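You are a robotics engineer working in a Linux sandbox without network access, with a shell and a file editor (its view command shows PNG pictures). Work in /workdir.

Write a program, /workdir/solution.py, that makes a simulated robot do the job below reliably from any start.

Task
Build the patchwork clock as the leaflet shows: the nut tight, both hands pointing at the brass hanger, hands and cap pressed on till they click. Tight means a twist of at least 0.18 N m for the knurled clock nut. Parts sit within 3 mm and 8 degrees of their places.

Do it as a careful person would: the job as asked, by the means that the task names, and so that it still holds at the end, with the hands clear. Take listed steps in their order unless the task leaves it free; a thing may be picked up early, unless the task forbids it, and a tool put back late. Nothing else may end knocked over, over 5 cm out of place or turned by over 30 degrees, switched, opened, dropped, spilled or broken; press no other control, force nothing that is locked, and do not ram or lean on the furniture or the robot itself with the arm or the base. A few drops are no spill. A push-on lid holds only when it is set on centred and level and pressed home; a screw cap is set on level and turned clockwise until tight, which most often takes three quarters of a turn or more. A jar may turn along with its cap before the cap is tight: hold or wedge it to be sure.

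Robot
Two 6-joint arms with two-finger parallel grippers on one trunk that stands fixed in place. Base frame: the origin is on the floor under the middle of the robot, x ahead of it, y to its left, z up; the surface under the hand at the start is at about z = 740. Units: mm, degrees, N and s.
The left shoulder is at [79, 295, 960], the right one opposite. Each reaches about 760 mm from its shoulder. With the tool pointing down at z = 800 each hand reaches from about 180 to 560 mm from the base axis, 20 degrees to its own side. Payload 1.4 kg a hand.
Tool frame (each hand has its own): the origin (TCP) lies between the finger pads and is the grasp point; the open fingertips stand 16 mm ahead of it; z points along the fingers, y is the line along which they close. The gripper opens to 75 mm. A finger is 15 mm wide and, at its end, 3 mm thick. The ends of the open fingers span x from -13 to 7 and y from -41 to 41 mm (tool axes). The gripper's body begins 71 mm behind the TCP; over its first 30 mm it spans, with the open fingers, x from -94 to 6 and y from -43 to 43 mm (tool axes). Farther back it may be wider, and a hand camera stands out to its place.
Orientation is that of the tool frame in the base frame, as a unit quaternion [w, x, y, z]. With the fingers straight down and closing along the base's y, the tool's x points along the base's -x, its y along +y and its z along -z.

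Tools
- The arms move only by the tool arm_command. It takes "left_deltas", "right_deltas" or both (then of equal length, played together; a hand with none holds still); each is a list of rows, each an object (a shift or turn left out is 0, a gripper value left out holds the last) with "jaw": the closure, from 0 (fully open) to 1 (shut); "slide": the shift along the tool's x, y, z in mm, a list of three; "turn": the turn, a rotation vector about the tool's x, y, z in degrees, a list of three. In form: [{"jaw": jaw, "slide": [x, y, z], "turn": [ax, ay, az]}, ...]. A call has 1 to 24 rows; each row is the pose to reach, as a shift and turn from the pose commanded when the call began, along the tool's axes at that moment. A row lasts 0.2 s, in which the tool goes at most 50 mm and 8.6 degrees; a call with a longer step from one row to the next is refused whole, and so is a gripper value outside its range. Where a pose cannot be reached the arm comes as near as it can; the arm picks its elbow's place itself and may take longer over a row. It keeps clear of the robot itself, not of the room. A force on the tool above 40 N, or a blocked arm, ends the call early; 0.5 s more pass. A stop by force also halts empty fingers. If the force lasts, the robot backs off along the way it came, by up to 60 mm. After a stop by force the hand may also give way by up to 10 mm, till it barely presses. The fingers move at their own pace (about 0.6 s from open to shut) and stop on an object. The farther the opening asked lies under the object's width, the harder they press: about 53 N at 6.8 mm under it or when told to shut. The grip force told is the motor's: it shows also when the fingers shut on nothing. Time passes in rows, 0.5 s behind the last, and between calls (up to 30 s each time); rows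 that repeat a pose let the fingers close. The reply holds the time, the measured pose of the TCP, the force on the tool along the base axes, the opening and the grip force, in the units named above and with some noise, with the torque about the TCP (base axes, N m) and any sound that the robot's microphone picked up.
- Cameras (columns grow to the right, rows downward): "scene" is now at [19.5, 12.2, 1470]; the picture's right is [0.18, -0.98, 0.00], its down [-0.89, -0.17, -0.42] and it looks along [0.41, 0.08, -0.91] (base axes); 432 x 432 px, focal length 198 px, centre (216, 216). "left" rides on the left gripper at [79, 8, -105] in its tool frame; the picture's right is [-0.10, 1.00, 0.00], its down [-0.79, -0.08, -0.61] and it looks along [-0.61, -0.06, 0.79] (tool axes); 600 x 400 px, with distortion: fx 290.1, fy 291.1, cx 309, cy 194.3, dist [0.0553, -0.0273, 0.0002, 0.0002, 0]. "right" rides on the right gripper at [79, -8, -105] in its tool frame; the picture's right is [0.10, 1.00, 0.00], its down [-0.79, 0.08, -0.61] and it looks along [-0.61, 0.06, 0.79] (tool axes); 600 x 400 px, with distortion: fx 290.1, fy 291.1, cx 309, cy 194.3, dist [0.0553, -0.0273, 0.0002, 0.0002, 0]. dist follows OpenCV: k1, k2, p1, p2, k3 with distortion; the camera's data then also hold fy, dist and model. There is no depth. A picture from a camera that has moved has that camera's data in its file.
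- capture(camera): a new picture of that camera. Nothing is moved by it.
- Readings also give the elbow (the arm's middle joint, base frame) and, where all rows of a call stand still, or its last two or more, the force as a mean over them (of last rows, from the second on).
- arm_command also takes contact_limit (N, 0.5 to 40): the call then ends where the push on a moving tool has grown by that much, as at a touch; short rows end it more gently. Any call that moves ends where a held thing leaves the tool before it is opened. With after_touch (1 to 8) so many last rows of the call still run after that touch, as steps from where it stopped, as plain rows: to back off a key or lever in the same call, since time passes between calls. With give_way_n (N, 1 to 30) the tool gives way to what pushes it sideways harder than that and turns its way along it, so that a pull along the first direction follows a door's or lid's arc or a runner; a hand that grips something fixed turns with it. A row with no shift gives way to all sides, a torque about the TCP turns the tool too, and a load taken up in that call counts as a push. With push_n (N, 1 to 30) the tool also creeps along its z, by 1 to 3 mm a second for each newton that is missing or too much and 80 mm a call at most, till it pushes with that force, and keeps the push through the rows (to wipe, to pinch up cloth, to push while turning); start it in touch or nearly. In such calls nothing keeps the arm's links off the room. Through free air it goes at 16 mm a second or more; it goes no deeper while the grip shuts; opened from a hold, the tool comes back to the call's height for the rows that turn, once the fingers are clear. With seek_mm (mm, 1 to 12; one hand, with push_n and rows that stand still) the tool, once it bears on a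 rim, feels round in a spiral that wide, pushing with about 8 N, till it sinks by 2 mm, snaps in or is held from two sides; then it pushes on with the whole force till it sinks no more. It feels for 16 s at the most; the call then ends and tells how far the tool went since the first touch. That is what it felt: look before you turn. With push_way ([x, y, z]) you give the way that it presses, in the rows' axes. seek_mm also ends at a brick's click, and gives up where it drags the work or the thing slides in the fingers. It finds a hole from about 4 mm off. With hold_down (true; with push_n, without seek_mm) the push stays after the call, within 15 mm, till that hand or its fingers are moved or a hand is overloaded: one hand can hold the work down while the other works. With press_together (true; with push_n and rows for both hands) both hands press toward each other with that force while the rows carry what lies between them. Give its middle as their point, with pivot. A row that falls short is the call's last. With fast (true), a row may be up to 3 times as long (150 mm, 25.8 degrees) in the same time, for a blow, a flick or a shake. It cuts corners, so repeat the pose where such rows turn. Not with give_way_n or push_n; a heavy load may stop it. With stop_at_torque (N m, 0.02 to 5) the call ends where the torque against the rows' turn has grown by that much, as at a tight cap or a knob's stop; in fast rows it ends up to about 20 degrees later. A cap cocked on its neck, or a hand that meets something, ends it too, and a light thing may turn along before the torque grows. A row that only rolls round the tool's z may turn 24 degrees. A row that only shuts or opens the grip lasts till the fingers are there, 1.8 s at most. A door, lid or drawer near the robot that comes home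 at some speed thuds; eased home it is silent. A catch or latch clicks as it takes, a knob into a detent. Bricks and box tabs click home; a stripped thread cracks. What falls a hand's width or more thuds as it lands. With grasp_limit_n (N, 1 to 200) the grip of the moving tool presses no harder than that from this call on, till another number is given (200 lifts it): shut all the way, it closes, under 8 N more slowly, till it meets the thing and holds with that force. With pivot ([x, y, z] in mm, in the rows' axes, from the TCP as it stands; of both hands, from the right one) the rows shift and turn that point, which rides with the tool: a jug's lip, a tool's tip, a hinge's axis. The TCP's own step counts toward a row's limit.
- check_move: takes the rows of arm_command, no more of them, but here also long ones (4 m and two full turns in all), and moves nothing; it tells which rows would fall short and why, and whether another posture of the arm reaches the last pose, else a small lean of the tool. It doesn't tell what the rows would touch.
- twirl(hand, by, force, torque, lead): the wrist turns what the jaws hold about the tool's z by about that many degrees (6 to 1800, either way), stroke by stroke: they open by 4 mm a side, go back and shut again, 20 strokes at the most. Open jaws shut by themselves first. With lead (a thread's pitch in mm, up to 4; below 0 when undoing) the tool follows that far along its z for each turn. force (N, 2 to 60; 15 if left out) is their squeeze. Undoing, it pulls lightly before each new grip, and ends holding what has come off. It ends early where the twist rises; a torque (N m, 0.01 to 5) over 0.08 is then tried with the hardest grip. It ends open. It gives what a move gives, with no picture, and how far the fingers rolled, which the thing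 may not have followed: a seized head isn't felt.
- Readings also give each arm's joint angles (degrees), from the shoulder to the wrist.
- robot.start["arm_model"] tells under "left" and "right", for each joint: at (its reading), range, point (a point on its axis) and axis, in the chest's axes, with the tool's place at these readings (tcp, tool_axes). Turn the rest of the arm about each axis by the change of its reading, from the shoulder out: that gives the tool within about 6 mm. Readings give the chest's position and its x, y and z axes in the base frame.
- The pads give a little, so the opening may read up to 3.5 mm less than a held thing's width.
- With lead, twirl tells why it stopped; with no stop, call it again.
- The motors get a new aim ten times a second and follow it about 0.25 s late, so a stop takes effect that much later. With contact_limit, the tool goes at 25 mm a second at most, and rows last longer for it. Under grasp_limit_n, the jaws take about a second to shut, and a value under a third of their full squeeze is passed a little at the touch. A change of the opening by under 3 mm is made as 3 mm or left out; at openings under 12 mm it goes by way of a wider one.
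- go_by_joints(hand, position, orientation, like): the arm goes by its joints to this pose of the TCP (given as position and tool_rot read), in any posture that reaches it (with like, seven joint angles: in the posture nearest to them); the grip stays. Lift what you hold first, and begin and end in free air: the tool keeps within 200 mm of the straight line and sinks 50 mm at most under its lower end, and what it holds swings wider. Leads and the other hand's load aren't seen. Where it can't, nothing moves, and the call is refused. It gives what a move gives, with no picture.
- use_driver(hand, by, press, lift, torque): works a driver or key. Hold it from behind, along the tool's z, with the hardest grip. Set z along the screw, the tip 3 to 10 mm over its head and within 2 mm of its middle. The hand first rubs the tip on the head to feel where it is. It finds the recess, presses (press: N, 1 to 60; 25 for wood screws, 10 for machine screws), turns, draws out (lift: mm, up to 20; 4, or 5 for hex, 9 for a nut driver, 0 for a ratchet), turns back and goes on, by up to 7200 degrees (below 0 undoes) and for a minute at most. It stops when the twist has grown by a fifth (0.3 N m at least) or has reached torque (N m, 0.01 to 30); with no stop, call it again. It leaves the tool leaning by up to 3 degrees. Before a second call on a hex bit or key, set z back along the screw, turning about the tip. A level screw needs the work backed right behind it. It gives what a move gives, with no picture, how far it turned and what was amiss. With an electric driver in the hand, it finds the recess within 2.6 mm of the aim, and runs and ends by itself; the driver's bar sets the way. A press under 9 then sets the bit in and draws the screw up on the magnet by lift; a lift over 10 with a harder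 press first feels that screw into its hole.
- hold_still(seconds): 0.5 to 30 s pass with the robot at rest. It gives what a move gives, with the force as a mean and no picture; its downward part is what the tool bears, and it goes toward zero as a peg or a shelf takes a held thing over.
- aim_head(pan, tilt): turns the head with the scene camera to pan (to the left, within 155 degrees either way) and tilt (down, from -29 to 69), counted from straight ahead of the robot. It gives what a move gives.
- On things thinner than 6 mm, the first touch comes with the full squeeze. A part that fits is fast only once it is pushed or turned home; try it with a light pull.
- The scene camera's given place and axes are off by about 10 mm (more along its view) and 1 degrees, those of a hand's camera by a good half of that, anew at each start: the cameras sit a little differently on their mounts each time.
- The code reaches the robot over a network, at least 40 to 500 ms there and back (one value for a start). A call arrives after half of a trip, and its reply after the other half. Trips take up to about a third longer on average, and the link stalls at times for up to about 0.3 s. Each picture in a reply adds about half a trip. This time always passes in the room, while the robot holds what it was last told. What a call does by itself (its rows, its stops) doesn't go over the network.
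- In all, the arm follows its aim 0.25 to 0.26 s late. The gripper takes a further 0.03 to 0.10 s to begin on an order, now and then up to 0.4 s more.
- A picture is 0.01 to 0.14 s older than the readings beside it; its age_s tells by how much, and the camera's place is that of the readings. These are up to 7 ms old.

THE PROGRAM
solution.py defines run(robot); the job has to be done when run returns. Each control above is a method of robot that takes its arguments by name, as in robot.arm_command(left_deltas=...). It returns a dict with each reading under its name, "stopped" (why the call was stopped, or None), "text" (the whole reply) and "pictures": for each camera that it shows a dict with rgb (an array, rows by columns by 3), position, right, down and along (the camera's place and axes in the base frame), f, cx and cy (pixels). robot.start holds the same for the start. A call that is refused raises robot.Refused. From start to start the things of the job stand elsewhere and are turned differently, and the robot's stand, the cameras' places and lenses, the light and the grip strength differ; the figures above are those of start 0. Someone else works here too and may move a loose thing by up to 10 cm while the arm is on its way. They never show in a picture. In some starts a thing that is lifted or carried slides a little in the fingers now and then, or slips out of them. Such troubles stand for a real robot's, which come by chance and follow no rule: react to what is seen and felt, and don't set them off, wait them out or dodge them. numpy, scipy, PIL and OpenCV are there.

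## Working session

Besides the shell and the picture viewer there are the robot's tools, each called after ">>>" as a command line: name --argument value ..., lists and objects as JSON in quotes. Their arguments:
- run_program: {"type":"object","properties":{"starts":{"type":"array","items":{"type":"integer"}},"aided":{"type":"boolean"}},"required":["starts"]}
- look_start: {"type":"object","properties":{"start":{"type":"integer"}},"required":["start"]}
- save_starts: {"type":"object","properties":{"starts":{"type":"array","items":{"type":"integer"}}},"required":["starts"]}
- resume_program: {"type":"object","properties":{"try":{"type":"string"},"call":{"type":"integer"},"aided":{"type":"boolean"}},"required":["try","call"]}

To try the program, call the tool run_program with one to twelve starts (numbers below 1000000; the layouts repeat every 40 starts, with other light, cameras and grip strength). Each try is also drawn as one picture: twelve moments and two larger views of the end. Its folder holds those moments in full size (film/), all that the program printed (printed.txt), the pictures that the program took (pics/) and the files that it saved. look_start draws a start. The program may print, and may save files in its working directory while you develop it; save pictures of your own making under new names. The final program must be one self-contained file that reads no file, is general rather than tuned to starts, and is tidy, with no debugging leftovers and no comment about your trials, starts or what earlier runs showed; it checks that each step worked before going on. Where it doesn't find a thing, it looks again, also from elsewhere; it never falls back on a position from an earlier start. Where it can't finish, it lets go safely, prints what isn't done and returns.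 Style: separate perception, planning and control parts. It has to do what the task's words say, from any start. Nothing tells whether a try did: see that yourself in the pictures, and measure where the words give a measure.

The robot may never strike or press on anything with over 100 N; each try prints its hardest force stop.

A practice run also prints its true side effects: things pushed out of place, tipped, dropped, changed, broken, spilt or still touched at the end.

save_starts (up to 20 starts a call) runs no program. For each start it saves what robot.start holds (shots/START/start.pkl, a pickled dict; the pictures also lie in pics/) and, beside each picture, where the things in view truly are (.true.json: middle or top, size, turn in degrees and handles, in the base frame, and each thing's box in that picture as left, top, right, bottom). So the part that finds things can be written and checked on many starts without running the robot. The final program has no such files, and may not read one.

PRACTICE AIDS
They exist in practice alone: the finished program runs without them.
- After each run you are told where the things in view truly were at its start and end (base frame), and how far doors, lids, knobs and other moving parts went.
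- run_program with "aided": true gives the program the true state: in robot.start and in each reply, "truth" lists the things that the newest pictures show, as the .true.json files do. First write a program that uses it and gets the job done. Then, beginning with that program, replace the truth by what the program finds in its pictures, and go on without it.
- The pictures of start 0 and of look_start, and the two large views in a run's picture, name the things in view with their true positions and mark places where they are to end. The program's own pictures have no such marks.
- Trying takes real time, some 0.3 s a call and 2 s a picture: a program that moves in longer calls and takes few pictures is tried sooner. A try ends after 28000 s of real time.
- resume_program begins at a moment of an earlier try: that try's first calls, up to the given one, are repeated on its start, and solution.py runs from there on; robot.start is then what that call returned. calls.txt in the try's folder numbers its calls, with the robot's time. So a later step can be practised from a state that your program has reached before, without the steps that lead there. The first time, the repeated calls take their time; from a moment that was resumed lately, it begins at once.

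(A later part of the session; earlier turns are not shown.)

View /workdir/tmp/a.png

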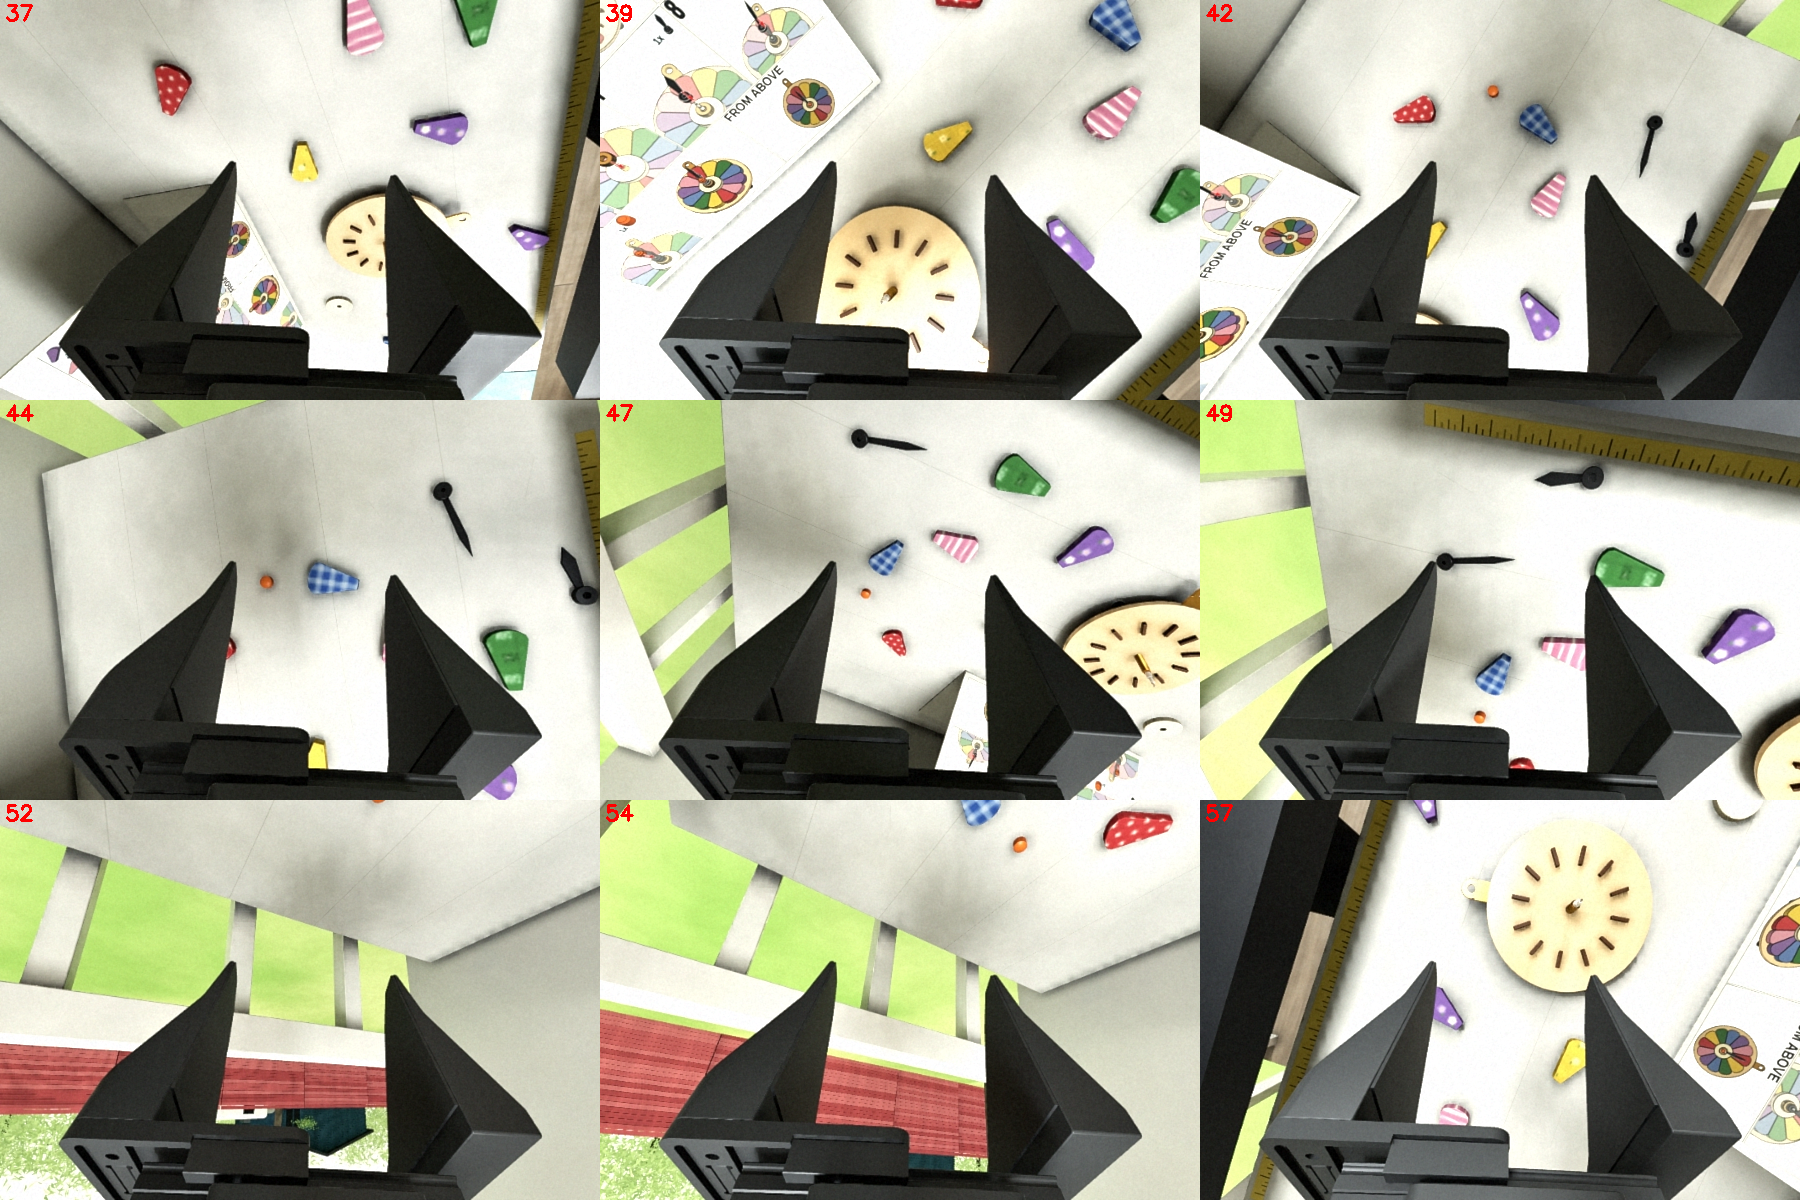

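```bash
cd /workdir && cat runs/049_start29/pics/049_right.json; head -c 1500 runs/049_start29/calls.txt; sed -n 1,330p src/d_planning.py
```

```text
{"position": [185.5, -299.6, 1020.7], "right": [-0.1775, 0.96, -0.2167], "down": [0.8804, 0.2533, 0.4009], "along": [0.4398, -0.1197, -0.8901], "f": 290.1, "cx": 309.0, "cy": 194.3, "fy": 291.1, "dist": [0.0553, -0.0273, 0.0002, 0.0002, 0], "model": "radial", "age_s": 0.025}1 0.8 s go_by_joints
2 1.7 s go_by_joints
3 5.1 s arm_command
4 9.2 s arm_command
5 14.7 s arm_command
6 14.8 s capture
7 19.2 s arm_command
8 19.3 s capture
9 23.3 s arm_command
10 23.4 s capture
11 26.3 s arm_command
12 26.4 s capture
13 31.2 s arm_command
14 31.4 s capture
15 34.2 s arm_command
16 34.3 s capture
17 39.9 s arm_command
18 40.0 s capture
19 42.7 s arm_command
20 42.8 s capture
21 47.8 s arm_command
22 47.9 s capture
23 53.0 s arm_command
24 53.1 s capture
25 59.3 s arm_command
26 60.1 s go_by_joints
27 65.5 s arm_command
28 65.6 s capture
29 70.0 s arm_command
30 70.1 s capture
31 74.0 s arm_command
32 74.2 s capture
33 77.1 s arm_command
34 77.2 s capture
35 82.0 s arm_command
36 82.1 s capture
37 84.9 s arm_command
38 85.0 s capture
39 90.6 s arm_command
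40 90.7 s capture
41 93.4 s arm_command
42 93.6 s capture
43 98.5 s arm_command
44 98.7 s capture
45 103.8 s arm_command
46 103.9 s capture
47 116.0 s arm_command
48 119.9 s arm_command
49 120.0 s capture
50 125.5 s arm_command
51 127.2 s arm_command
52 127.3 s capture
53 132.4 s arm_command
54 132.6 s capture
55 137.3 s arm_command
56 137.4 s capture
57 141.9 s arm_command
58 142.1 s capture
59 146.0 s arm_command
60 146.1 s capture
61 151.3 s arm_command
62 152.1 s go_by_joints
63 157.6 s arm_command
64 157.7 s capture
65 162.4 s arm_command
66 162.5 s capture
67 167.9 s arm_command
68 168.1 s capture
69 173.2 s arm_command
70 173.3 s capture
71 178.9 s arm_command
72 180.7 s arm_command
73 180.8 s captur

# ======================================================================== planning

HOVER = 42.0            # height from which a part or a seat is looked at before going down to it
SIGHT_LINES = np.array([[-0.33, 0, 0.944], [-0.3, -0.4, 0.866], [-0.3, 0.4, 0.866]])    # from the camera past the fingers
NUT_GRIP_HEIGHT = 22.3  # of the fingertips over the plate while they turn the nut
PRESS_REACH = 390.0     # out to here an arm is stiff enough to press hard and to work on the shaft
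SAFE_Y = 395.0          # farther to the side than this, and than the parts, there may be a wall or a rail
HARDEST_PUSH = 38       # N, just short of the force at which the robot stops
PARKED = [0, -20, 15, 65, 0, 0]                 # joints of the left arm, out of the way above its own half
LOOKOUTS = [[-15, 21, -9, 74, 1, 50], [-52, 36, -10, 62, 44, 74], [-40, 13, 14, 68, 45, 72], [-19, 28, 2, 70, 39, 50],
            [-5, -5, 19, 73, 10, 11], [-6, 6, 32, 66, 13, -4], [-4, 12, 8, 55, 30, -65], [-4, 4, 5, 73, 25, -64],
            [-20, 23, 1, 66, -32, -93], [-4, 9, 11, 46, 11, -10]]       # and from which it sees all of that half
RELAY_COST = 14.0       # what setting a part down and gripping it anew is worth, in the units of a stance's cost


class Part:
    """A loose part and where it was last seen."""

    def __init__(self, kind, pose):
        self.kind, self.pose = kind, pose

    @property
    def on_table(self):
        return self.pose.p[2] < TABLE_HEIGHT + 6 and self.pose.tilt < 4


class Heights:
    """A map of how high things stand, each grown sideways by a margin."""

    CELL = 2.0

    def __init__(self, solids, margin):
        self.grid = np.full((500, 900), TABLE_HEIGHT, np.float32)
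        for solid in sorted(solids, key=lambda s: s[:, 2].max()):
            outline, top = cv2.convexHull(self.cells(solid)[:, ::-1].astype(np.int32)), float(solid[:, 2].max())
            cv2.fillConvexPoly(self.grid, outline, top)
            cv2.polylines(self.grid, [outline], True, top, max(int(2 * margin / self.CELL), 1))

    def cells(self, points):
        return np.clip(np.round(points[:, :2] / self.CELL).astype(int) + [0, 450], 0, [499, 899])

    def clearance(self, points):
        return float((points[:, 2] - self.grid[tuple(self.cells(points).T)]).min())


class Scene:
    """What is known of the table: the plate, the parts built onto it, and the loose parts."""

    def __init__(self):
        self.plate = None
        self.built = []
        self.fast = set()                               # the kinds that are screwed tight or have clicked home
        self.skews = {}                                 # by how many degrees each hand is seen to miss the hanger
        self.loose = []
        self.blocked = []                               # stances that the robot's body is in the way of
        self.setbacks = []                              # stances in which something went wrong
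        self.pulls = []                                 # tool poses from which a part has been drawn in
        self.spread = np.zeros((0, 3))                  # where things have been seen: there is table around them
        self.tape = None                                # the pose of the yellow tape along the table's front edge

    @property
    def level_plate(self):
        return level_pose([*self.plate.p[:2], FACE_HEIGHT], self.plate.yaw)

    @property
    def safe_x(self):
        """How far out the tool may cross the table without nearing the leaflet behind the plate."""
        return 440.0 if self.plate is None else self.plate.p[0] + 60

    def safe_y(self, kin):
        """How far to its own side an arm is sure to have room."""
        return float(np.max(70 - kin.sign * self.spread[:, 1], initial=SAFE_Y))

    def plate_solids(self, bare=False):
        if self.plate is None:
            return []
        on_it = [] if bare else RIBS + [solid for kind, seat in self.built for solid in kind.at(seat)]
        return [self.level_plate(solid) for solid in [PLATE_DISC, HANGER, *SHAFT, *on_it]]

    def solids(self, without=(), bare=False):
        return self.plate_solids(bare) + [s for p in self.loose if p not in without for s in p.kind.at(p.pose)]

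    def screens(self, plate, kind, pose, eye):
        """The solids on a plate that may hide from an eye some of the outline of a part in this pose."""
        level = plate.inverse()(pose.p)[2]
        if not kind.is_petal:
            solids = [cylinder(radius, level + kind.height, top, 12) for radius, top in SHAFT_STEPS
                      if top > level + kind.height]
            solids += [solid for other, seat in self.built for solid in other.at(seat)
                       if other is not kind and (seat.p[2] > level + 3 or other.colour == kind.colour)]
        else:
            solids = SHAFT + [solid for other, seat in self.built for solid in other.at(seat) if not other.is_petal
                              or level < 13 and flat_distance(plate(seat.p), eye) < flat_distance(pose.p, eye) - 4]
        return [plate(solid) for solid in solids]

    def missing(self, kind):
        """How many parts of a kind are unaccounted for."""
        return kind.count - sum(part.kind is kind for part in self.loose) - sum(k is kind for k, _ in self.built)

    def free_seats(self, kind):
        return [seat for seat in SEATS[kind] if all(seat is not taken for _, taken in self.built)]

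    def unfinished(self):
        """The kinds that are not yet in place and, where they should be, fast."""
        return [kind for kind in KINDS if self.free_seats(kind) or (kind in FASTENERS and kind not in self.fast)]

    def doubtful(self):
        """The built parts that could still come off or be set right: the petals, or else the last on the shaft."""
        on_shaft = [(kind, seat) for kind, seat in self.built if not kind.is_petal]
        return on_shaft[-1:] or list(self.built)

    def decoys(self, kind):
        """The solids on the table against which this kind's outline does not show."""
        return [self.tape(solid) for solid in TAPE] if self.tape and kind.colour == "yellow" else []

    def alike(self, kind):
        """The solids of the known things that have this kind's colour."""
        placed = [(k, self.level_plate @ seat) for k, seat in self.built] + [(p.kind, p.pose) for p in self.loose]
        fixed = [self.level_plate(solid) for solid in (HANGER, *SHAFT)] + self.decoys(kind)
        return fixed + [solid for k, pose in placed if k.colour == kind.colour for solid in k.at(pose)]

    def free_spots(self, part, reserved=()):
        """Places between the things seen on the table that leave room around this part and the reserved places."""
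        front = self.tape(self.tape.inverse()(self.spread) * [0, 1, 0] + [36, 0, 0]) if self.tape else self.spread
        hull = cv2.convexHull(np.vstack([self.spread, front])[:, :2].astype(np.float32))
        taken = [(other.pose(other.kind.centre), other.kind.footprint) for other in self.loose if other is not part]
        taken += [(place, PLATE_RADIUS + 20) for place in (self.plate.p, *reserved)] + [(self.plate(HANGER.mean(0)), 20)]
        spots = []
        for x in np.arange(250.0, self.safe_x + 60, 20):
            for y in np.arange(-420.0, 480, 20):
                room = min(flat_distance((x, y), centre) - radius for centre, radius in taken) - part.kind.footprint
                if room > 12 and cv2.pointPolygonTest(hull, (x, y), True) > part.kind.footprint - 30:
                    spots.append((np.array([x, y, TABLE_HEIGHT]), room))
        return spots


def body_clearance(kin, q):
    """Roughly how far the hand is from being held off by the robot's platform or by the foot of its own arm."""
    centres = kin.as_read(q - kin.offsets)(HAND_SPHERES[:, :3])
    beyond = abs(centres - KEEP_OUT_MIDDLE) - KEEP_OUT_HALF_SIZE
    platform = np.linalg.norm(np.maximum(beyond, 0), axis=1) + np.minimum(beyond.max(1), 0)
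    foot = np.hypot(np.linalg.norm((centres - kin.base)[:, :2], axis=1), np.maximum(centres[:, 2] - 975, 0))
    return float(min((platform - HAND_SPHERES[:, 3]).min(), (foot - HAND_SPHERES[:, 4]).min()))


def sideways(kin, q):
    """How far to the arm's own side its hand or the bulk of its wrist reaches."""
    tool, joints, _ = kin.chain(q)
    return float(max((-kin.sign * tool(HAND_CORNERS)[:, 1]).max(), (-kin.sign * joints[3:, 1]).max() + 55))


def overhang(scene, kin, q, place):
    """How far a hand that works at a place sticks out to where something may stand; to the side it counts more."""
    ahead = kin.forward(q)(HAND_CORNERS)[:, 0].max() - max(scene.safe_x + 90, place[0] + 45)
    return max(ahead, 0) + 3 * max(sideways(kin, q) - max(scene.safe_y(kin), abs(place[1]) + 45), 0)


def screening(eye, point):
    """By how much the line from an eye to a point comes too near to the robot's platform."""
    return max(PLATFORM_FRONT + 15 - np.interp(PLATFORM_HEIGHTS, [point[2], eye[2]], [point[0], eye[0]]).min(), 0)


class Grip:
    """The tool's pose in a part's frame; the tool leans about the closing line, which lies in the part's plane.

    line: the middle, the bearing and the length of that line; tips: their height over the part's underside;
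    exact: whether the grip serves to fit the part; short: by how much the middles of the pads stop short of the line.
    """

    def __init__(self, line, lean, tips=0.0, exact=True, short=0.0):
        middle, across, self.span = line
        self.lean, self.tips, self.exact = lean, tips, exact
        self.opening = min(self.span + 14, FULL_OPENING)
        leaning = rot_y(-lean) @ TOOL_DOWN
        self.tool = level_pose([*middle, 0], across - 90) @ Pose(self.offset(leaning), leaning).shifted([-short, 0, 0])

    def offset(self, leaning):
        pad = PAD_OUTLINE @ leaning.T
        lowest, chord = pad[:, 2].argmin(), 5.0 if self.span > 30 else 3.5
        ends = [np.interp(pad[lowest, 2] + chord, side[:, 2], side[:, 0]) for side in (pad[lowest::-1], pad[lowest:])]
        return [-np.mean(ends), 0, self.tips - pad[lowest, 2]]


class Pinch(Grip):
    """A grip from any side, with the ends of the pads at a height in the part, for a part that lies anyhow."""

    def offset(self, leaning):
        return UP * self.tips - leaning @ [-0.5, 0, 11.5]


def closing_lines(kind):
    """The lines along which the fingers can close on a part: those that serve to fit it, and the others."""
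    if kind.is_round:
        return [((0, 0), 90, 2 * kind.radius)], []
    if kind.is_hand:
        return ([((0, 0), way + skew, 18.0) for way in (90, -90) for skew in (0, -20, 20)],
                [((0, 0), way + skew, 18.0) for way in (0, 180) for skew in (-45, -22, 0, 22, 45)])
    crosswise = [((-3.2, 5.6), 24, 57.5), ((14.9, 1.0), 75, 36.3)]
    aside = 0.0 if kind is PETALS[-1] else -1.2         # away from the one neighbour that is there before it
    return ([((0, aside), way, 58.9) for way in (0, 180)],
            [((x, y * side), way + across * side, span)
             for (x, y), across, span in crosswise for side in (1, -1) for way in (0, 180)])


def grips_of(kind):
    """To be fitted, a petal is held by its top half, so that the inner finger stays clear of its neighbours."""
    best, others = closing_lines(kind)
    grips = [Grip(line, lean, 2.0, False) for line in others for lean in (-25, -15, 0, 25, 35, 40, 45)]
    for line, lean in itertools.product(best, range(-25, 46, 5)):
        if kind.is_petal:
            grips.append(Grip(line, lean, *((5.3, True, -0.7) if 15 <= lean <= 35 else (2.0, False))))
        else:
            grips.append(Grip(line, lean))
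    return grips


def far_grips_of(kind):
    """Rough grips for the very end of an arm's reach; the part turns to fit the pads as they close."""
    narrow_end = [((-17, 0), way, 20.0) for way in (90, -90)] if kind.is_petal else []
    return [Grip((middle, across + skew, span), 47, 2.0 * kind.is_petal, False, short)
            for middle, across, span in sum(closing_lines(kind), narrow_end) for skew in (0, -8, 8, -16, 16)
            for short in (0, 4)]


GRIPS = {kind: grips_of(kind) for kind in KINDS}
FAR_GRIPS = {kind: far_grips_of(kind) for kind in KINDS}
PINCHES = {kind: [Pinch(line, lean, kind.height / 2, False) for line in sum(closing_lines(kind), [])
                  for lean in range(-180, 180, 10)] for kind in KINDS}


class Stance:
    """An arm with a grip on a part in a given pose. Its cost is infinite where the arm can't do that."""

    def __init__(self, scene, arm, kind, pose, grip):
        self.arm, self.pose, self.grip = arm, pose, grip
        self.tool = pose @ grip.tool
        self.cost = np.inf
        lean, slope = -np.degrees(np.arcsin(np.clip(self.tool.R[2, :2], -1, 1)))
        across = max(pose.p[1] * arm.kin.sign - 120, 0)
        if self.tool.R[2, 2] > -0.6 or abs(slope) > 40 or across > 50:
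            return
        self.q = arm.kin.inverse(self.tool)
        if arm.kin.margin(self.q) < 5:
            return
        above = arm.kin.inverse(self.tool.raised(15))
        if arm.kin.margin(above) < 4:
            return
        self.cramp = max(20 - min(body_clearance(arm.kin, q) for q in (self.q, above)), 0)
        if self.cramp > 28 or any(arm is other.arm and np.linalg.norm(self.tool.step_to(other.tool)) < 2
                                  for other in scene.blocked):
            return
        screened = screening(self.hover(arm.mount.p), pose.p - [min(kind.radius, 30), 0, 0])
        setbacks = sum(arm is other.arm and np.linalg.norm(self.tool.step_to(other.tool)) < 14 for other in scene.setbacks)
        stretch = max(flat_distance(pose.p, arm.kin.base) - PRESS_REACH, 0) * (pose.p[2] > FACE_HEIGHT + 8)
        blade_hidden = kind.is_hand * (2 if grip.tool.R[0, 0] < 0 else 8 * abs(grip.tool.R[1, 0]))
        self.cost = (0.2 * abs(lean - (20 if kind.is_petal else 5)) + 0.3 * abs(slope) + 0.01 * abs(self.q[5])
                     + 0.4 * max(14 - arm.kin.margin(self.q), 0) + 0.5 * max(-36 - self.q[2], 0) + 0.1 * stretch
                     + 0.6 * screened + 0.5 * overhang(scene, arm.kin, self.q, pose.p) + 0.1 * across
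                     + 0.03 * self.cramp ** 2 + 5 * setbacks + (blade_hidden if grip.exact else 3))

    @property
    def hover(self):
        return self.tool.shifted([min(self.cramp, 25), 0, HOVER])

    def is_clear(self, heights, opening):
        fingers = np.vstack(finger_points(FINGER_CLOUD, opening))
        return heights.clearance(self.tool(fingers)) > -2 and heights.clearance(self.tool(BODY_CLOUD)) > 6


def turns_of(kind, pose, step=15):
    """The poses that are as good as this one."""
    return [pose @ level_pose([0, 0, 0], yaw) for yaw in range(0, 360, step)] if kind.is_round else [pose]


def stances(scene, arms, kind, poses, grips, heights, opening=None):
    found = [Stance(scene, arm, kind, pose, grip) for arm in arms for pose in poses for grip in grips]
    return sorted((s for s in found if s.cost < np.inf and s.is_clear(heights, opening or s.grip.opening)),
                  key=lambda s: s.cost)


def pick_stances(scene, arms, part, ignored=()):
    choices = [GRIPS, FAR_GRIPS] if part.on_table else [PINCHES]
    for (bare, margin), grips in itertools.product([(False, 3), (False, 0), (True, 0)], choices):
        heights = Heights(scene.solids([part, *ignored], bare), margin)
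        found = stances(scene, arms, part.kind, turns_of(part.kind, part.pose), grips[part.kind], heights)
        if found:
            return found
    return []


def seat_stances(scene, arms, kind, seat):
    """Ways to hold a part at its seat. A petal that is out of level reach is canted, its near end first."""
    heights = Heights(scene.solids(bare=True), 1)
    grips = [grip for grip in GRIPS[kind] if grip.exact]
    pose = scene.level_plate @ seat
    for cant in (0, 3, 6, 9) if kind.is_petal else (0,):
        poses = [pose @ Pose([0, 0, 29 * np.sin(np.radians(cant))], rot_y(-cant))] if cant else turns_of(kind, pose)
        found = stances(scene, arms, kind, poses, grips, heights, grips[0].span + 3)
        if found:
            return found
    return []


class Plan:
    """One carry: a part goes from a stance to its seat or, with no seat, to a better place on the table."""

    def __init__(self, part, start, end, seat, cost):
        self.part, self.start, self.end, self.seat, self.cost = part, start, end, seat, cost


def best_pair(starts, ends):
    cheapest = {}
    for end in ends:
        cheapest.setdefault((end.arm, end.grip), end)
    pairs = [(start, cheapest[start.arm, start.grip]) for start in starts if (start.arm, start.grip) in cheapest]
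    return min(pairs, key=lambda pair: pair[0].cost + 2 * pair[1].cost, default=None)


def plan_relay(scene, part, starts, ends):
    """Where to set a part down so that one of the best grips for its seat can take it up."""
    def distinct(options, limit):
        chosen = {}
        for option in options:
            chosen.setdefault((option.arm, option.grip), option)
        return list(chosen.values())[:limit]

    kind, heights = part.kind, Heights(scene.solids([part]), 8)
    ends = distinct([end for end in ends if end.cost < ends[0].cost + 3], 3)
```

```bash
cd /workdir && cat src/e_control.py
```

```text
# ======================================================================== control


class Trouble(Exception):
    """A step did not go as planned."""


class Stopped(Trouble):
    """The robot ended a move early."""


class Moved(Trouble):
    """A loose part is not where it was seen."""


class Arm:
    """One arm, driven joint by joint so that friction and springiness can be made up for."""

    FRICTION = np.array([0.4, 0.33, 0.33, 0.65, 0.7, 0.62])     # degrees by which an unloaded joint trails its command
    LINK_MASSES = np.array([1.0, 1.0, 1.2])                     # kg: upper arm, forearm and hand
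    STIFFNESS = np.array([80.0, 80, 80, 10, 10, 10])            # N m per radian
    LEAST_STEP = np.array([0.55, 0.7, 0.8, 0.65, 0.6, 0.6])     # the least by which each is sure to break loose
    YIELD = 0.2                                                 # mm for each N that the readings sink beyond the fingers
    PLAY = 0.12                                                 # degrees lost between a motor and its link
    BASE, SHOULDER, PITCH = TRIMMERS = [0, 1, 3]                # the joints that make the fine moves

    def __init__(self, robot, side):
        self.robot, self.side, self.kin = robot, side, Kinematics(side)
        self.sounds = ""
        self.note(robot.start)
        picture = robot.start["pictures"][side]
        axes = nearest_rotation(np.column_stack([picture["right"], picture["down"], picture["along"]]))
        self.mount = self.kin.as_read(self.reading).inverse() @ Pose(picture["position"], axes)
        self.white = table_colour(picture["rgb"])
        self.command = self.reading.copy()
        self.in_step = False                                    # whether self.command is known to be the robot's
        self.way = np.zeros(6)                                  # the way each joint was last driven
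        self.bias = np.zeros(6)                                 # command less reading where a joint is slack
        self.lag = np.zeros(6)                                  # how much more than its friction it trails in a move
        self.step_lag = np.full(6, -0.05)                       # and in a short step

    def note(self, reply):
        """Takes the readings of a reply; the joint angles are refined by the finer reading of the tool's pose."""
        side, kin = self.side, self.kin
        q = kin.joints_from_reading(reply[side + "_joint angles"])
        error = kin.as_read(q).step_to(Pose(reply[side + "_position"], from_quaternion(reply[side + "_tool_rot"])))
        weight = np.repeat([10.0, 20.0], 3)
        rows = np.vstack([kin.jacobian(q) * weight[:, None], 25 * np.eye(6)])
        self.reading = q + np.linalg.lstsq(rows, np.r_[error * weight, np.zeros(6)], rcond=None)[0]
        self.opening = float(np.clip(reply[side + "_grip_width"], 0, FULL_OPENING))
        self.force = np.array(reply.get(side + "_mean force", reply[side + "_wrist_force"]))
        self.torque = np.array(reply[side + "_ft_torque"])
        self.sounds += reply.get("text", "")

    @property
    def q(self):
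        return self.reading + self.kin.offsets

    @property
    def tool(self):
        return self.kin.forward(self.q)

    @property
    def slack(self):
        """The command under which no joint pushes either way."""
        return self.reading + self.bias

    @property
    def twist_felt(self):
        """The clockwise twist (N m) beyond the last joint's friction: the lesser of two ways to reckon it."""
        spring = np.radians(self.command - self.slack)[5] * self.STIFFNESS[5]
        return min(spring, self.torque[2]) - np.radians(self.FRICTION[5]) * self.STIFFNESS[5]

    def friction(self, q=None):
        """Degrees by which each joint trails its command; the shoulder and the elbow the more, the more they bear."""
        tool, points, axes = self.kin.chain(self.q if q is None else q)
        middles = (points[[1, 2, 4]] + [points[2], points[3], tool.p]) / 2
        moments = [self.LINK_MASSES[j - 1:] @ np.cross(axes[j], middles[j - 1:] - points[j])[:, 2] for j in (1, 2)]
        return self.FRICTION + np.r_[0, 0.0012 * np.abs(moments), 0, 0, 0]

    def look(self):
        reply = self.robot.capture(camera=self.side)
        self.sounds += reply["text"]
        return View(reply["pictures"][self.side], self.reading, self.tool, self.mount, self.opening, self.white)

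    @staticmethod
    def row(change):
        return {"slide": change.p.tolist(), "turn": to_rotvec(change.R).tolist()}

    def rows_through(self, commands):
        """The commands, with as many between them as keep each row within the robot's limits."""
        kin, rows = self.kin, [self.command]
        for command in np.clip(commands, kin.low - [0, 0, 6, 1, 1, 1], kin.high + 1):
            for count in itertools.count(int((abs(command - rows[-1]) / [8, 8, 8, 6, 6, 8]).max()) + 1):
                between = np.linspace(rows[-1], command, count + 1)
                poses = [kin.forward(q) for q in between]
                steps = np.array([a.step_to(b) for a, b in zip(poses, poses[1:])]).reshape(-1, 2, 3)
                if (np.linalg.norm(steps, axis=2) < [43, 7.7]).all():
                    break
            rows += list(between[1:])
        return rows[1:]

    def send(self, commands, jaw=None, **options):
        """Plays joint commands as rows of tool poses."""
        while len(commands):
            commands, origin = self.rows_through(commands), self.kin.as_read(self.command).inverse()
            rows, commands = commands[:24], commands[24:]
            deltas = [self.row(origin @ self.kin.as_read(row)) for row in rows]
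            if jaw is not None:
                deltas[0]["jaw"] = float(jaw)
            try:
                reply = self.robot.arm_command(**{self.side + "_deltas": deltas}, **options)
            except self.robot.Refused as refusal:
                raise Trouble(f"a move of the {self.side} arm was refused: {refusal}")
            self.note(reply)
            self.command = rows[-1]
            if reply["stopped"]:
                self.command, self.way, self.in_step = self.slack, np.zeros(6), False
                raise Stopped(f"the {self.side} arm stopped: {reply['stopped']}")
            if "out of reach" in reply["text"]:
                self.get_in_step()
            if "leant on" in reply["text"]:
                raise Trouble(f"the {self.side} arm has touched something")

    def can_reach(self, tools, opening):
        """Asks the robot whether its body leaves the way clear to these poses, coming from farther out."""
        origin = self.kin.as_read(self.command).inverse()
        way = [Pose([340, tools[0].p[1], 900], tools[0].R), *tools]
        rows = [self.row(origin @ self.kin.as_read(self.kin.inverse(tool) - self.kin.offsets)) for tool in way]
        rows[0]["jaw"] = 1 - opening / FULL_OPENING
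        return "robot's body" not in self.robot.check_move(**{self.side + "_deltas": rows})["text"]

    def get_in_step(self):
        """Gives the arm an absolute command for where it stands, so that its command is known again."""
        self.command, self.way = np.clip(self.slack, self.kin.low + 1, self.kin.high - 1), np.zeros(6)
        pose = self.kin.as_read(self.command)
        try:
            self.note(self.robot.go_by_joints(hand=self.side, position=pose.p.tolist(), orientation=to_quaternion(pose.R),
                                              like=self.kin.reading_from_joints(self.command)))
            self.in_step = True
        except self.robot.Refused:
            self.in_step = False

    def lead(self, path):
        """Commands, a row for each joint waypoint, that lead each joint by its friction and the wrist by a row."""
        at, commands = self.reading, []
        first = command = np.clip(self.command, self.slack - self.friction(), self.slack + self.friction())
        for q in path:
            goal = q - self.kin.offsets
            moves = abs(goal - at) > 0.08
            self.way = np.where(moves, np.sign(goal - at), self.way)
            at = np.where(moves, goal, at)
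            command = np.where(moves, goal + self.bias + self.way * (self.friction(q) + self.lag), command)
            commands.append(command)
        commands = np.array([first] + commands)
        commands[:-1, 3:] = commands[1:, 3:]
        return list(commands)

    def learn(self, lag, error, gain):
        """Shares the error of each driven joint out between its bias and its lag."""
        self.bias[:] = np.clip(self.bias + gain / 2 * error, -0.5, 0.5)
        lag[:] = np.clip(lag + gain / 2 * self.way * error, -0.35, 0.35)

    def follow(self, path, rest=3, jaw=None, learning=True):
        before, commands = self.reading, self.lead(path)
        self.send(commands + commands[-1:] * rest, jaw)
        if rest >= 3 and learning:
            error = np.clip(self.command - self.slack - self.way * (self.friction() + self.lag), -0.4, 0.4)
            self.learn(self.lag, error * ((self.reading - before) * self.way > 0.5), 0.3)

    def line(self, goal, step=5.0, free=True):
        """Takes the tool straight to a pose, by so many millimetres a row; free: whether it is sure to touch nothing."""
        start = self.tool
        change = start.step_to(goal)
        turns = self.kin.nearest(goal, FINGERTIP) - self.q
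        count = int(max(np.linalg.norm(change[:3]), 4 * abs(turns[:5]).max(), abs(turns[5])) / step) + 1
        self.follow([self.kin.nearest(start.nudged(change * share), FINGERTIP)
                     for share in np.linspace(0, 1, count + 1)[1:]], learning=free)

    def relax(self):
        self.send([self.slack] * 2)
        self.way = np.zeros(6)

    def rise(self, height, rest=3):
        """Lets go of any push and goes straight up, gently at first."""
        start = self.tool
        heights = [h for h in (1, 2.5, 5, 8) if h < height] + list(np.arange(12, height, 7)) + [height]
        path = [self.kin.nearest(start.raised(h), FINGERTIP) for h in heights]
        self.relax()
        self.follow(path, rest)

    def step(self, turns, ways):
        """Turns joints a little, each arriving the given way, if need be after backing off. The rest stay slack."""
        slack, goal, friction = self.slack, self.reading + turns, self.friction()
        run_up = np.maximum(self.LEAST_STEP - turns * ways, 0)
        backs = (run_up > 0) & (ways != 0)
        backs[self.SHOULDER] &= ways[self.SHOULDER] > 0
        away = slack - backs * ways * (np.maximum(run_up, self.LEAST_STEP) + friction + self.lag)
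        there = slack + turns + ways * (friction + self.step_lag)
        self.send([away] * (2 if backs.any() else 1) + [there] * 4 + [slack + turns])
        self.way = ways
        self.learn(self.step_lag, np.clip(goal - self.reading, -0.3, 0.3) * abs(ways), 0.4)

    def trims(self, point, place):
        """The turns of the trimming joints that take a point on the tool to a place, and the shift by each degree."""
        here, turns = self.tool(point), np.zeros(6)
        rates = self.kin.jacobian(self.q, here)[:3]
        turns[self.TRIMMERS] = np.linalg.solve(rates[:, self.TRIMMERS], place - here)
        return turns, rates

    def misses(self, point, place):
        """For each joint, its share in how far a point on the tool would miss a place if the shoulder lowered it."""
        turns, rates = self.trims(point, place)
        lowering = rates[:, self.SHOULDER] / rates[2, self.SHOULDER]
        return abs(turns) * np.linalg.norm(rates - np.outer(lowering, rates[2]), axis=0)

    def poise(self, point, place, gaps, tolerance, retreat=UP):
        """Hovers so that the shoulder alone will land a point of the tool on a place.

        gaps: the least and the greatest height over it; retreat: the way in which there is room to back off.
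        """
        learnt = self.bias.copy(), self.step_lag.copy()
        for leeway in [0] * 5 + [0.3, 0.3, 0.6, 1, 1.5, 1.5]:
            turns, rates = self.trims(point, place)
            drop = -rates[2, self.SHOULDER]
            gap, ways = turns[self.SHOULDER] * drop, np.zeros(6)
            if gaps[0] - leeway <= gap and min(gap, self.tool(point)[2] - place[2]) <= gaps[1] + leeway:
                ways = np.where(np.asarray(retreat) @ rates > 0, -1.0, 1.0)
                ways *= self.misses(point, place) > tolerance + leeway
                if not ways.any():
                    return
            else:
                turns[self.SHOULDER] -= np.mean(gaps) / drop
                ways[self.SHOULDER] = np.sign(turns[self.SHOULDER])
            self.step(turns * abs(ways), ways)
        self.bias, self.step_lag = learnt
        raise Trouble(f"something is in the way of the {self.side} hand")

    def sink(self, point, height):
        """Lowers a point on the tool to a height, or against what stops it, by the shoulder alone."""
        here, start = self.tool(point), self.slack
        self.way = np.eye(6)[self.SHOULDER]
        start += self.way * (self.friction() + self.lag)
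        goal = start + self.way * (height - here[2]) / self.kin.jacobian(self.q, here)[2, self.SHOULDER]
        self.send(list(np.linspace(start, goal, int(abs(height - here[2]) / 3) + 2)) + [goal] * 2)

    def wind_up(self, point, force, torque=(0, 0, 0), q=None):
        """By how much each joint's command must lead for a point on the tool to push (N) and twist (N m) so hard."""
        q = self.q if q is None else q
        J = self.kin.jacobian(q, self.kin.forward(q)(point))
        return np.degrees((np.degrees(J[:3].T @ force) / 1000 + J[3:].T @ torque) / self.STIFFNESS)

    def ease_to(self, goal, rows=3):
        self.send(list(np.linspace(self.command, goal, rows + 1)[1:]) + [goal] * 2)

    def drag(self, point, shift, pull):
        """Slides a point of the tool over what it rests on, pressing lightly, against a friction of so many N."""
        turns, _ = self.trims(point, self.tool(point) + shift)
        self.way = np.sign(turns)
        self.way[self.SHOULDER] = -1 if turns[self.SHOULDER] < -0.15 else 1
        turns[[self.BASE, self.PITCH]] += self.PLAY * self.way[[self.BASE, self.PITCH]]
        resting = self.slack + self.wind_up(point, -2.0 * UP)
        eased = resting - self.friction() * np.eye(6)[self.SHOULDER]
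        goal = (resting + turns + self.wind_up(point, pull * unit(shift))
                + self.way * (self.friction() + self.lag))
        self.send([eased] + list(np.linspace(eased, goal, 4)) + [goal] * 2)

    def wiggle(self, point, push):
        """Presses a point of the tool down and sways it round, so that what has caught in a mouth slides in."""
        self.way = np.eye(6)[self.SHOULDER]
        pressing = self.slack + self.wind_up(point, -push * UP) + self.way * self.friction()
        sways = np.array([self.wind_up(point, 2.0 * rot_z(angle)[:, 0]) for angle in range(0, 480, 60)])
        driven = [self.BASE, self.PITCH]
        sways[:, driven] *= 1 + self.FRICTION[driven] / abs(sways[:, driven]).max(0)
        self.send([(self.command + pressing) / 2, pressing, *(pressing + sways), pressing, pressing])

    def press(self, point, force, torque=(0, 0, 0), rows=3):
        spring = self.wind_up(point, force, torque)
        self.way = np.sign(spring) * (abs(spring) > 0.3)
        self.ease_to(self.slack + spring + np.clip(spring, -0.5, 0.5) * [0, 1, 1, 0, 0, 0], rows)

    def let_up(self, point):
        """Takes a hard push off gradually."""
        self.press(point, -3 * UP, rows=6)

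    def push_along(self, path, point, push, **options):
        """Follows joint waypoints while a point on the tool pushes down with so many N."""
        commands = [command + self.wind_up(point, -push * UP, q=q)
                    for command, q in zip(self.lead(path), [self.q] + path)]
        self.send(commands + commands[-1:] * 2, **options)

    def wipe(self, point, shift, push):
        """Presses a point of the tool down and draws it along a straight line."""
        self.press(point, -push * UP)
        self.push_along([self.kin.nearest(self.tool.shifted(shift * share), point) for share in np.linspace(0, 1, 19)[1:]],
                        point, push)

    def twist(self, point, angle, push=0.0, end=None, **options):
        """Turns the tool about the upright through a point on it, which pushes down; end: the pose to arrive in."""
        end = end or self.tool.swung(point, angle)
        self.push_along([self.kin.nearest(end.swung(point, -left), point)
                         for left in np.linspace(angle, 0, int(abs(angle) / 7) + 2)[1:]], point, push, **options)

    def open(self, opening):
        self.send([self.command] * 2, 1 - min(opening, FULL_OPENING) / FULL_OPENING)

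    def squeeze(self, force):
        self.send([self.command] * 4, 1, grasp_limit_n=force)
```

```bash
cd /workdir && cat runs/049_start26/printed.txt; cat build.py; cat main_all.py; cat hooks.py | head -120; ls runs/049_start26/pics/*.png | wc -l; tail -3 runs/049_start26/calls.txt
```

```text
the pink petal does not seem to sit in its place; trying again
the pink petal is out of reach; trying again
something is in the way of the right hand; trying again
the pink petal is out of reach; trying again
the pink petal is out of reach; trying again
the pink petal has moved; trying again
the pink petal has moved; trying again
the pink petal has moved; trying again
something is in the way of the left hand; trying again
the pink petal is out of reach; trying again
the pink petal is out of reach; trying again
stopping: there is no headway with the pink petal
not done: fitting the pink petal, fitting the medallion, fitting the nut, fitting the hour hand, fitting the minute hand, fitting the cap
#!/usr/bin/env python
"""build.py [main.py] [run:call ...]  ->  solution.py with the dev harness; 'final' -> the clean file"""
import sys,glob,base64,zlib,re
src=''.join(open(f).read() for f in sorted(glob.glob('/workdir/src/*.py')))
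if sys.argv[1:]==['final']:
    open('/workdir/solution.py','w').write(src);sys.exit()
main=[a for a in sys.argv[1:] if a.endswith('.py')] or ['main_all.py'];states=[]
for a in sys.argv[1:]:
    if ':' in a:
        run,n=a.split(':');d='/workdir/runs/'+run
        clock=int(re.search(r'\[%s (\d+)s\] CHECKPOINT'%n,open(d+'/log.txt').read())[1])
        states.append((clock,int(n),base64.b64encode(zlib.compress(open(f'{d}/state_{n}.pkl','rb').read())).decode()))
open('/workdir/solution.py','w').write(src+open('/workdir/harness.py').read()+'STATES=%r\n'%states+open('/workdir/hooks.py').read()+open(main[0]).read())
LIMIT = 1700
def main(b):
    try:
        if not STATE: b.take_stock()
        b.build()
    except Trouble as e: print('stopping:', e)
    b.withdraw()
    print(b.report()[:60], b.scene.skews and {k.name[:4]: round(v, 1) for k, v in b.scene.skews.items()})
    if b.scene.plate is not None:
        b.look_around(b.scene.level_plate.p, 2)
        b.withdraw()
def hooks():
    def rel(b): return b.scene.plate.inverse() @ b.hold.where
    def on_seat(b):
        r = rel(b)
        if b.hold.kind.is_petal: r = min(PETAL_SEATS, key=lambda s: np.linalg.norm(s.p - r.p)).inverse() @ r
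        return pz(r)
    def true_rel(b):
        T = getattr(SPY, 'truth', None) or []
        P = [t for t in T if 'plate' in t['name']]
        if not P: return ''
        y = P[0]['yaw'] + 90; P = level_pose([*(np.array(P[0]['centre'][:2]) - 15 * rot_z(y)[:2, 0]), 764], y)
        t = min(T, key=lambda t: np.linalg.norm(np.array(t['centre']) - b.hold.where.p) + 99 * (b.hold.kind.name.split()[0] not in t['name']))
        r = P.inverse() @ level_pose(np.array(t['centre']) - UP * t['size'][2] / 2, t['yaw'] + 90)
        if b.hold.kind.is_hand: r = r @ Pose([-(b.hold.kind.radius - 9) / 2, 0, 0])
        if b.hold.kind.is_petal: r = min(PETAL_SEATS, key=lambda s: np.linalg.norm(s.p - r.p)).inverse() @ r
        return f'TRUE {r.p.round(1)} {r.yaw:.0f} tilt {t["tilt"]}'
    wrap_('Builder', 'take_stock', None, lambda r, c, b: (log('offsets', [a.kin.offsets for a in b.arms], 'plate', b.scene.plate.p, b.scene.plate.yaw), [log(' part', p.kind.name, p.pose.p, round(p.pose.yaw)) for p in b.scene.loose]))
    wrap_(None, 'plan_carry', lambda *a, **k: (checkpoint(B, 'plan ' + (a[2][0].kind.name if a[2] else '-')), time.process_time())[1],
          lambda r, c, *a, **k: log('PLAN', r and (r.part.kind.name, r.start.arm.side, 'lean', r.start.grip.lean, 'exact', r.start.grip.exact, 'cramp %.0f' % r.start.cramp, 'from', r.part.pose.p, 'to', r.end.pose.p, 'seat' if r.seat else 'RELAY', 'q', r.start.q.round(), r.end.q.round()), '%.1fs' % (time.process_time() - c)))
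    wrap_('Builder', 'sight_part', lambda b, arm, part: part.pose, lambda r, c, b, arm, part: log(' sight', c.step_to(r)))
    wrap_('Hold', 'measure', None, lambda r, c, h, v, *a, **k: log('  hold', pz(h.tool_for(Pose()).inverse().inverse() @ h.grip.tool.inverse()), 'ag %.2f' % h.agreement, 'w', h.arm.opening))
    wrap_('Builder', 'sight_plate', lambda b, *a, **k: b.scene.plate, lambda r, c, b, *a, **k: log('  plate', c.step_to(b.scene.plate), *((on_seat(b), true_rel(b)) if b.hold and not b.hold.kind.is_petal else ())))
    wrap_('Builder', 'observe', None, lambda r, c, b, *a, **k: log(' on seat', on_seat(b), true_rel(b)))
    wrap_('Arm', 'can_reach', None, lambda r, c, *a, **k: log('  can_reach', r))
    wrap_('Arm', 'step', lambda a, t, w: a.reading.copy(), lambda r, c, a, t, w: log('   step', *[f'J{j+1}{"+" if w[j] > 0 else "-"} want {t[j]:.2f} got {a.reading[j] - c[j]:.2f} (bias {a.bias[j]:.2f} lag {a.step_lag[j]:.2f})' for j in np.flatnonzero(w)], 'others %.2f' % abs((a.reading - c)[w == 0]).max()))
    wrap_('Arm', 'poise', lambda *a: SPY.n, lambda r, c, a, p, place, *x: log('  poised in', SPY.n - c, a.misses(p, place)[[0, 3]], 'gap %.1f' % (a.tool(p)[2] - place[2])))
    wrap_('Search', 'next_stroke', None, lambda r, c, s, o, h, *a: log(' STROKE from', o, 'to', s.end[:2], 'handy', h[:2]))
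    wrap_('Arm', 'drag', lambda a, *x: a.reading.copy(), lambda r, c, a, p, sh, f: log('   drag pull %.1f' % f, 'moved', a.reading - c))
    wrap_('Arm', 'line', None, lambda r, c, a, goal, *x, **k: log('   line miss', goal.step_to(a.tool), 'F', a.force))
    wrap_('Arm', 'sink', None, lambda r, c, a, p, h, *x, **k: log('  sink left %.2f' % (a.tool(p)[2] - h), B.hold and on_seat(B)))
    wrap_('Arm', 'squeeze', None, lambda r, c, a, f: log(' squeeze', a.opening))
    wrap_('Builder', 'travel', None, lambda r, c, b, a, goal, *x, **k: log('  travel miss', a.side, goal.step_to(a.tool)))
    for n in ('pick', 'set_down', 'fit_petal', 'thread_on', 'release', 'fit_on_shaft', 'free_hands', 'search', 'inspect', 'review_plate', 'sweep', 'slide_plate', 'pull_in', 'uncover', 'look_around', 'set_hand', 'tighten', 'press_on'):
        wrap_('Builder', n, lambda b, *a, n=n, **k: (log(n.upper()), n.startswith('fit') and checkpoint(b, n)), None)
    wrap_(None, 'find_strays', None, lambda r, c, v, k, *a: log(' STRAYS', k.name, [(p.p, round(p.tilt), round(p.yaw)) for p in r]))
    wrap_('Builder', 'carry')
    wrap_(None, 'plan_pull', None, lambda r, c, s, a, p: log('PULL', p.kind.name, p.pose.p, r and (r[0].side, r[0].kin.inverse(r[1]).round(), r[2].round())))
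    wrap_('Arm', 'wipe', lambda a, p, *x: a.tool(p), lambda r, c, a, p, *x: log('WIPED from', c, 'to', a.tool(p), 'F', a.force))
    wrap_('Builder', 'feel_for', lambda b, s, p, m, d, n: log('FEEL', b.hold.kind.name, 'mouth z %.1f depth %.1f' % (m[2], d)), lambda r, c, b, s, p, m, *x: log('FELT', r, b.scene.plate.inverse()(b.hold.where(p)) - m, true_rel(b)))
    wrap_('Arm', 'wiggle', lambda a, p, f: a.tool(p), lambda r, c, a, p, f: log('   wiggle moved', B.scene.plate.R.T @ (a.tool(p) - c), 'F', a.force))
    wrap_('Arm', 'get_in_step', None, lambda r, c, a: log('   in step', a.side))
    wrap_('Builder', 'lower', None, lambda r, c, b, **k: log('LOWERED', on_seat(b), true_rel(b)))
    wrap_('Hold', 'correct_height', None, lambda r, c, h, e: log('  corrected %.2f' % e))
    wrap_('Arm', 'press', None, lambda r, c, a, p, f, *x, **k: log('PRESS', f[2], 'F', a.force, 'at', B.scene.plate.inverse()(a.tool(p)), 'lead %.0f' % (a.kin.forward(a.command).p - a.kin.forward(a.reading).p)[2], 'w', a.opening))
    wrap_('Builder', 'tighten', lambda b: checkpoint(b, 'tighten'))
    wrap_('Builder', 'press_on', lambda b, k: checkpoint(b, 'press_on ' + k.name))
    wrap_('Builder', 'snug_up', None, lambda r, c, b, a, m: log('SNUG', r, '%.2f' % a.twist_felt))
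    wrap_('Builder', 'calibrate', None, lambda r, c, b, v: log('CALIBRATE', r))
    wrap_('Arm', 'twist', None, lambda r, c, a, p, ang, push=0, **k: push and log('TWIST', ang, push, 'J6 defl %.2f' % (a.command - a.slack)[5], 'T', a.torque, 'F', a.force, 'w', a.opening, 'at', B.scene.plate.inverse()(a.tool(p))))
    wrap_('Builder', 'grip_on_shaft', None, lambda r, c, b, st, f: log('GRIP', b.scene.plate.inverse()(st.arm.tool(r)), 'yaw %.1f' % b.scene.plate.yaw, tr('plate', 'd clock nut')))
    wrap_('Builder', 'shows_seated', None, lambda r, c, b, s, kind, *a, **k: log(' SEATED', kind.name, r, len(s), b.scene.skews.get(kind, '')))
    wrap_(None, 'fit_part', None, lambda r, c, v, kind, start, *a, **k: log('    fit', kind.name, fz(r), (start.inverse() @ r.pose).p, to_rotvec(start.R.T @ r.pose.R)))
    wrap_(None, 'fit_plate', None, lambda r, c, *a, **k: log('    fit plate', fz(r)) if B.scene.loose or B.scene.built else None)
HOOKS.append(hooks)
_run = run
def run(robot):
    global SPY, B, STATE
    _, STATE_N, STATE = min(STATES, key=lambda s: abs(s[0] - robot.start.get('clock', 0))) if STATES and robot.start.get('clock', 1) > 0.5 else (0, 0, None)
    SPY = Spy(robot, STATE_N); install(); t = time.process_time()
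    try:
        if STATE:
            B = load_state(zlib.decompress(base64.b64decode(STATE)), SPY)
            log('RESUMED', robot.start.get('clock'))
        else:
            B = Builder(SPY)
        main(B)
    except Exception:
        log(traceback.format_exc()); print(traceback.format_exc()[-200:])
    try: checkpoint(B, 'end')
    except Exception as e: print('no checkpoint', e)
    print('calls', SPY.n, 'clock', SPY.clock, 'cpu %.0f' % (time.process_time() - t))
def tr(*names): return [(t['centre'], t['yaw'], t['tilt']) for n in names for t in getattr(SPY, 'truth', []) if n in t['name']]
243
896 2125.1 s go_by_joints
897 2130.6 s arm_command
898 2131.6 s arm_command
```

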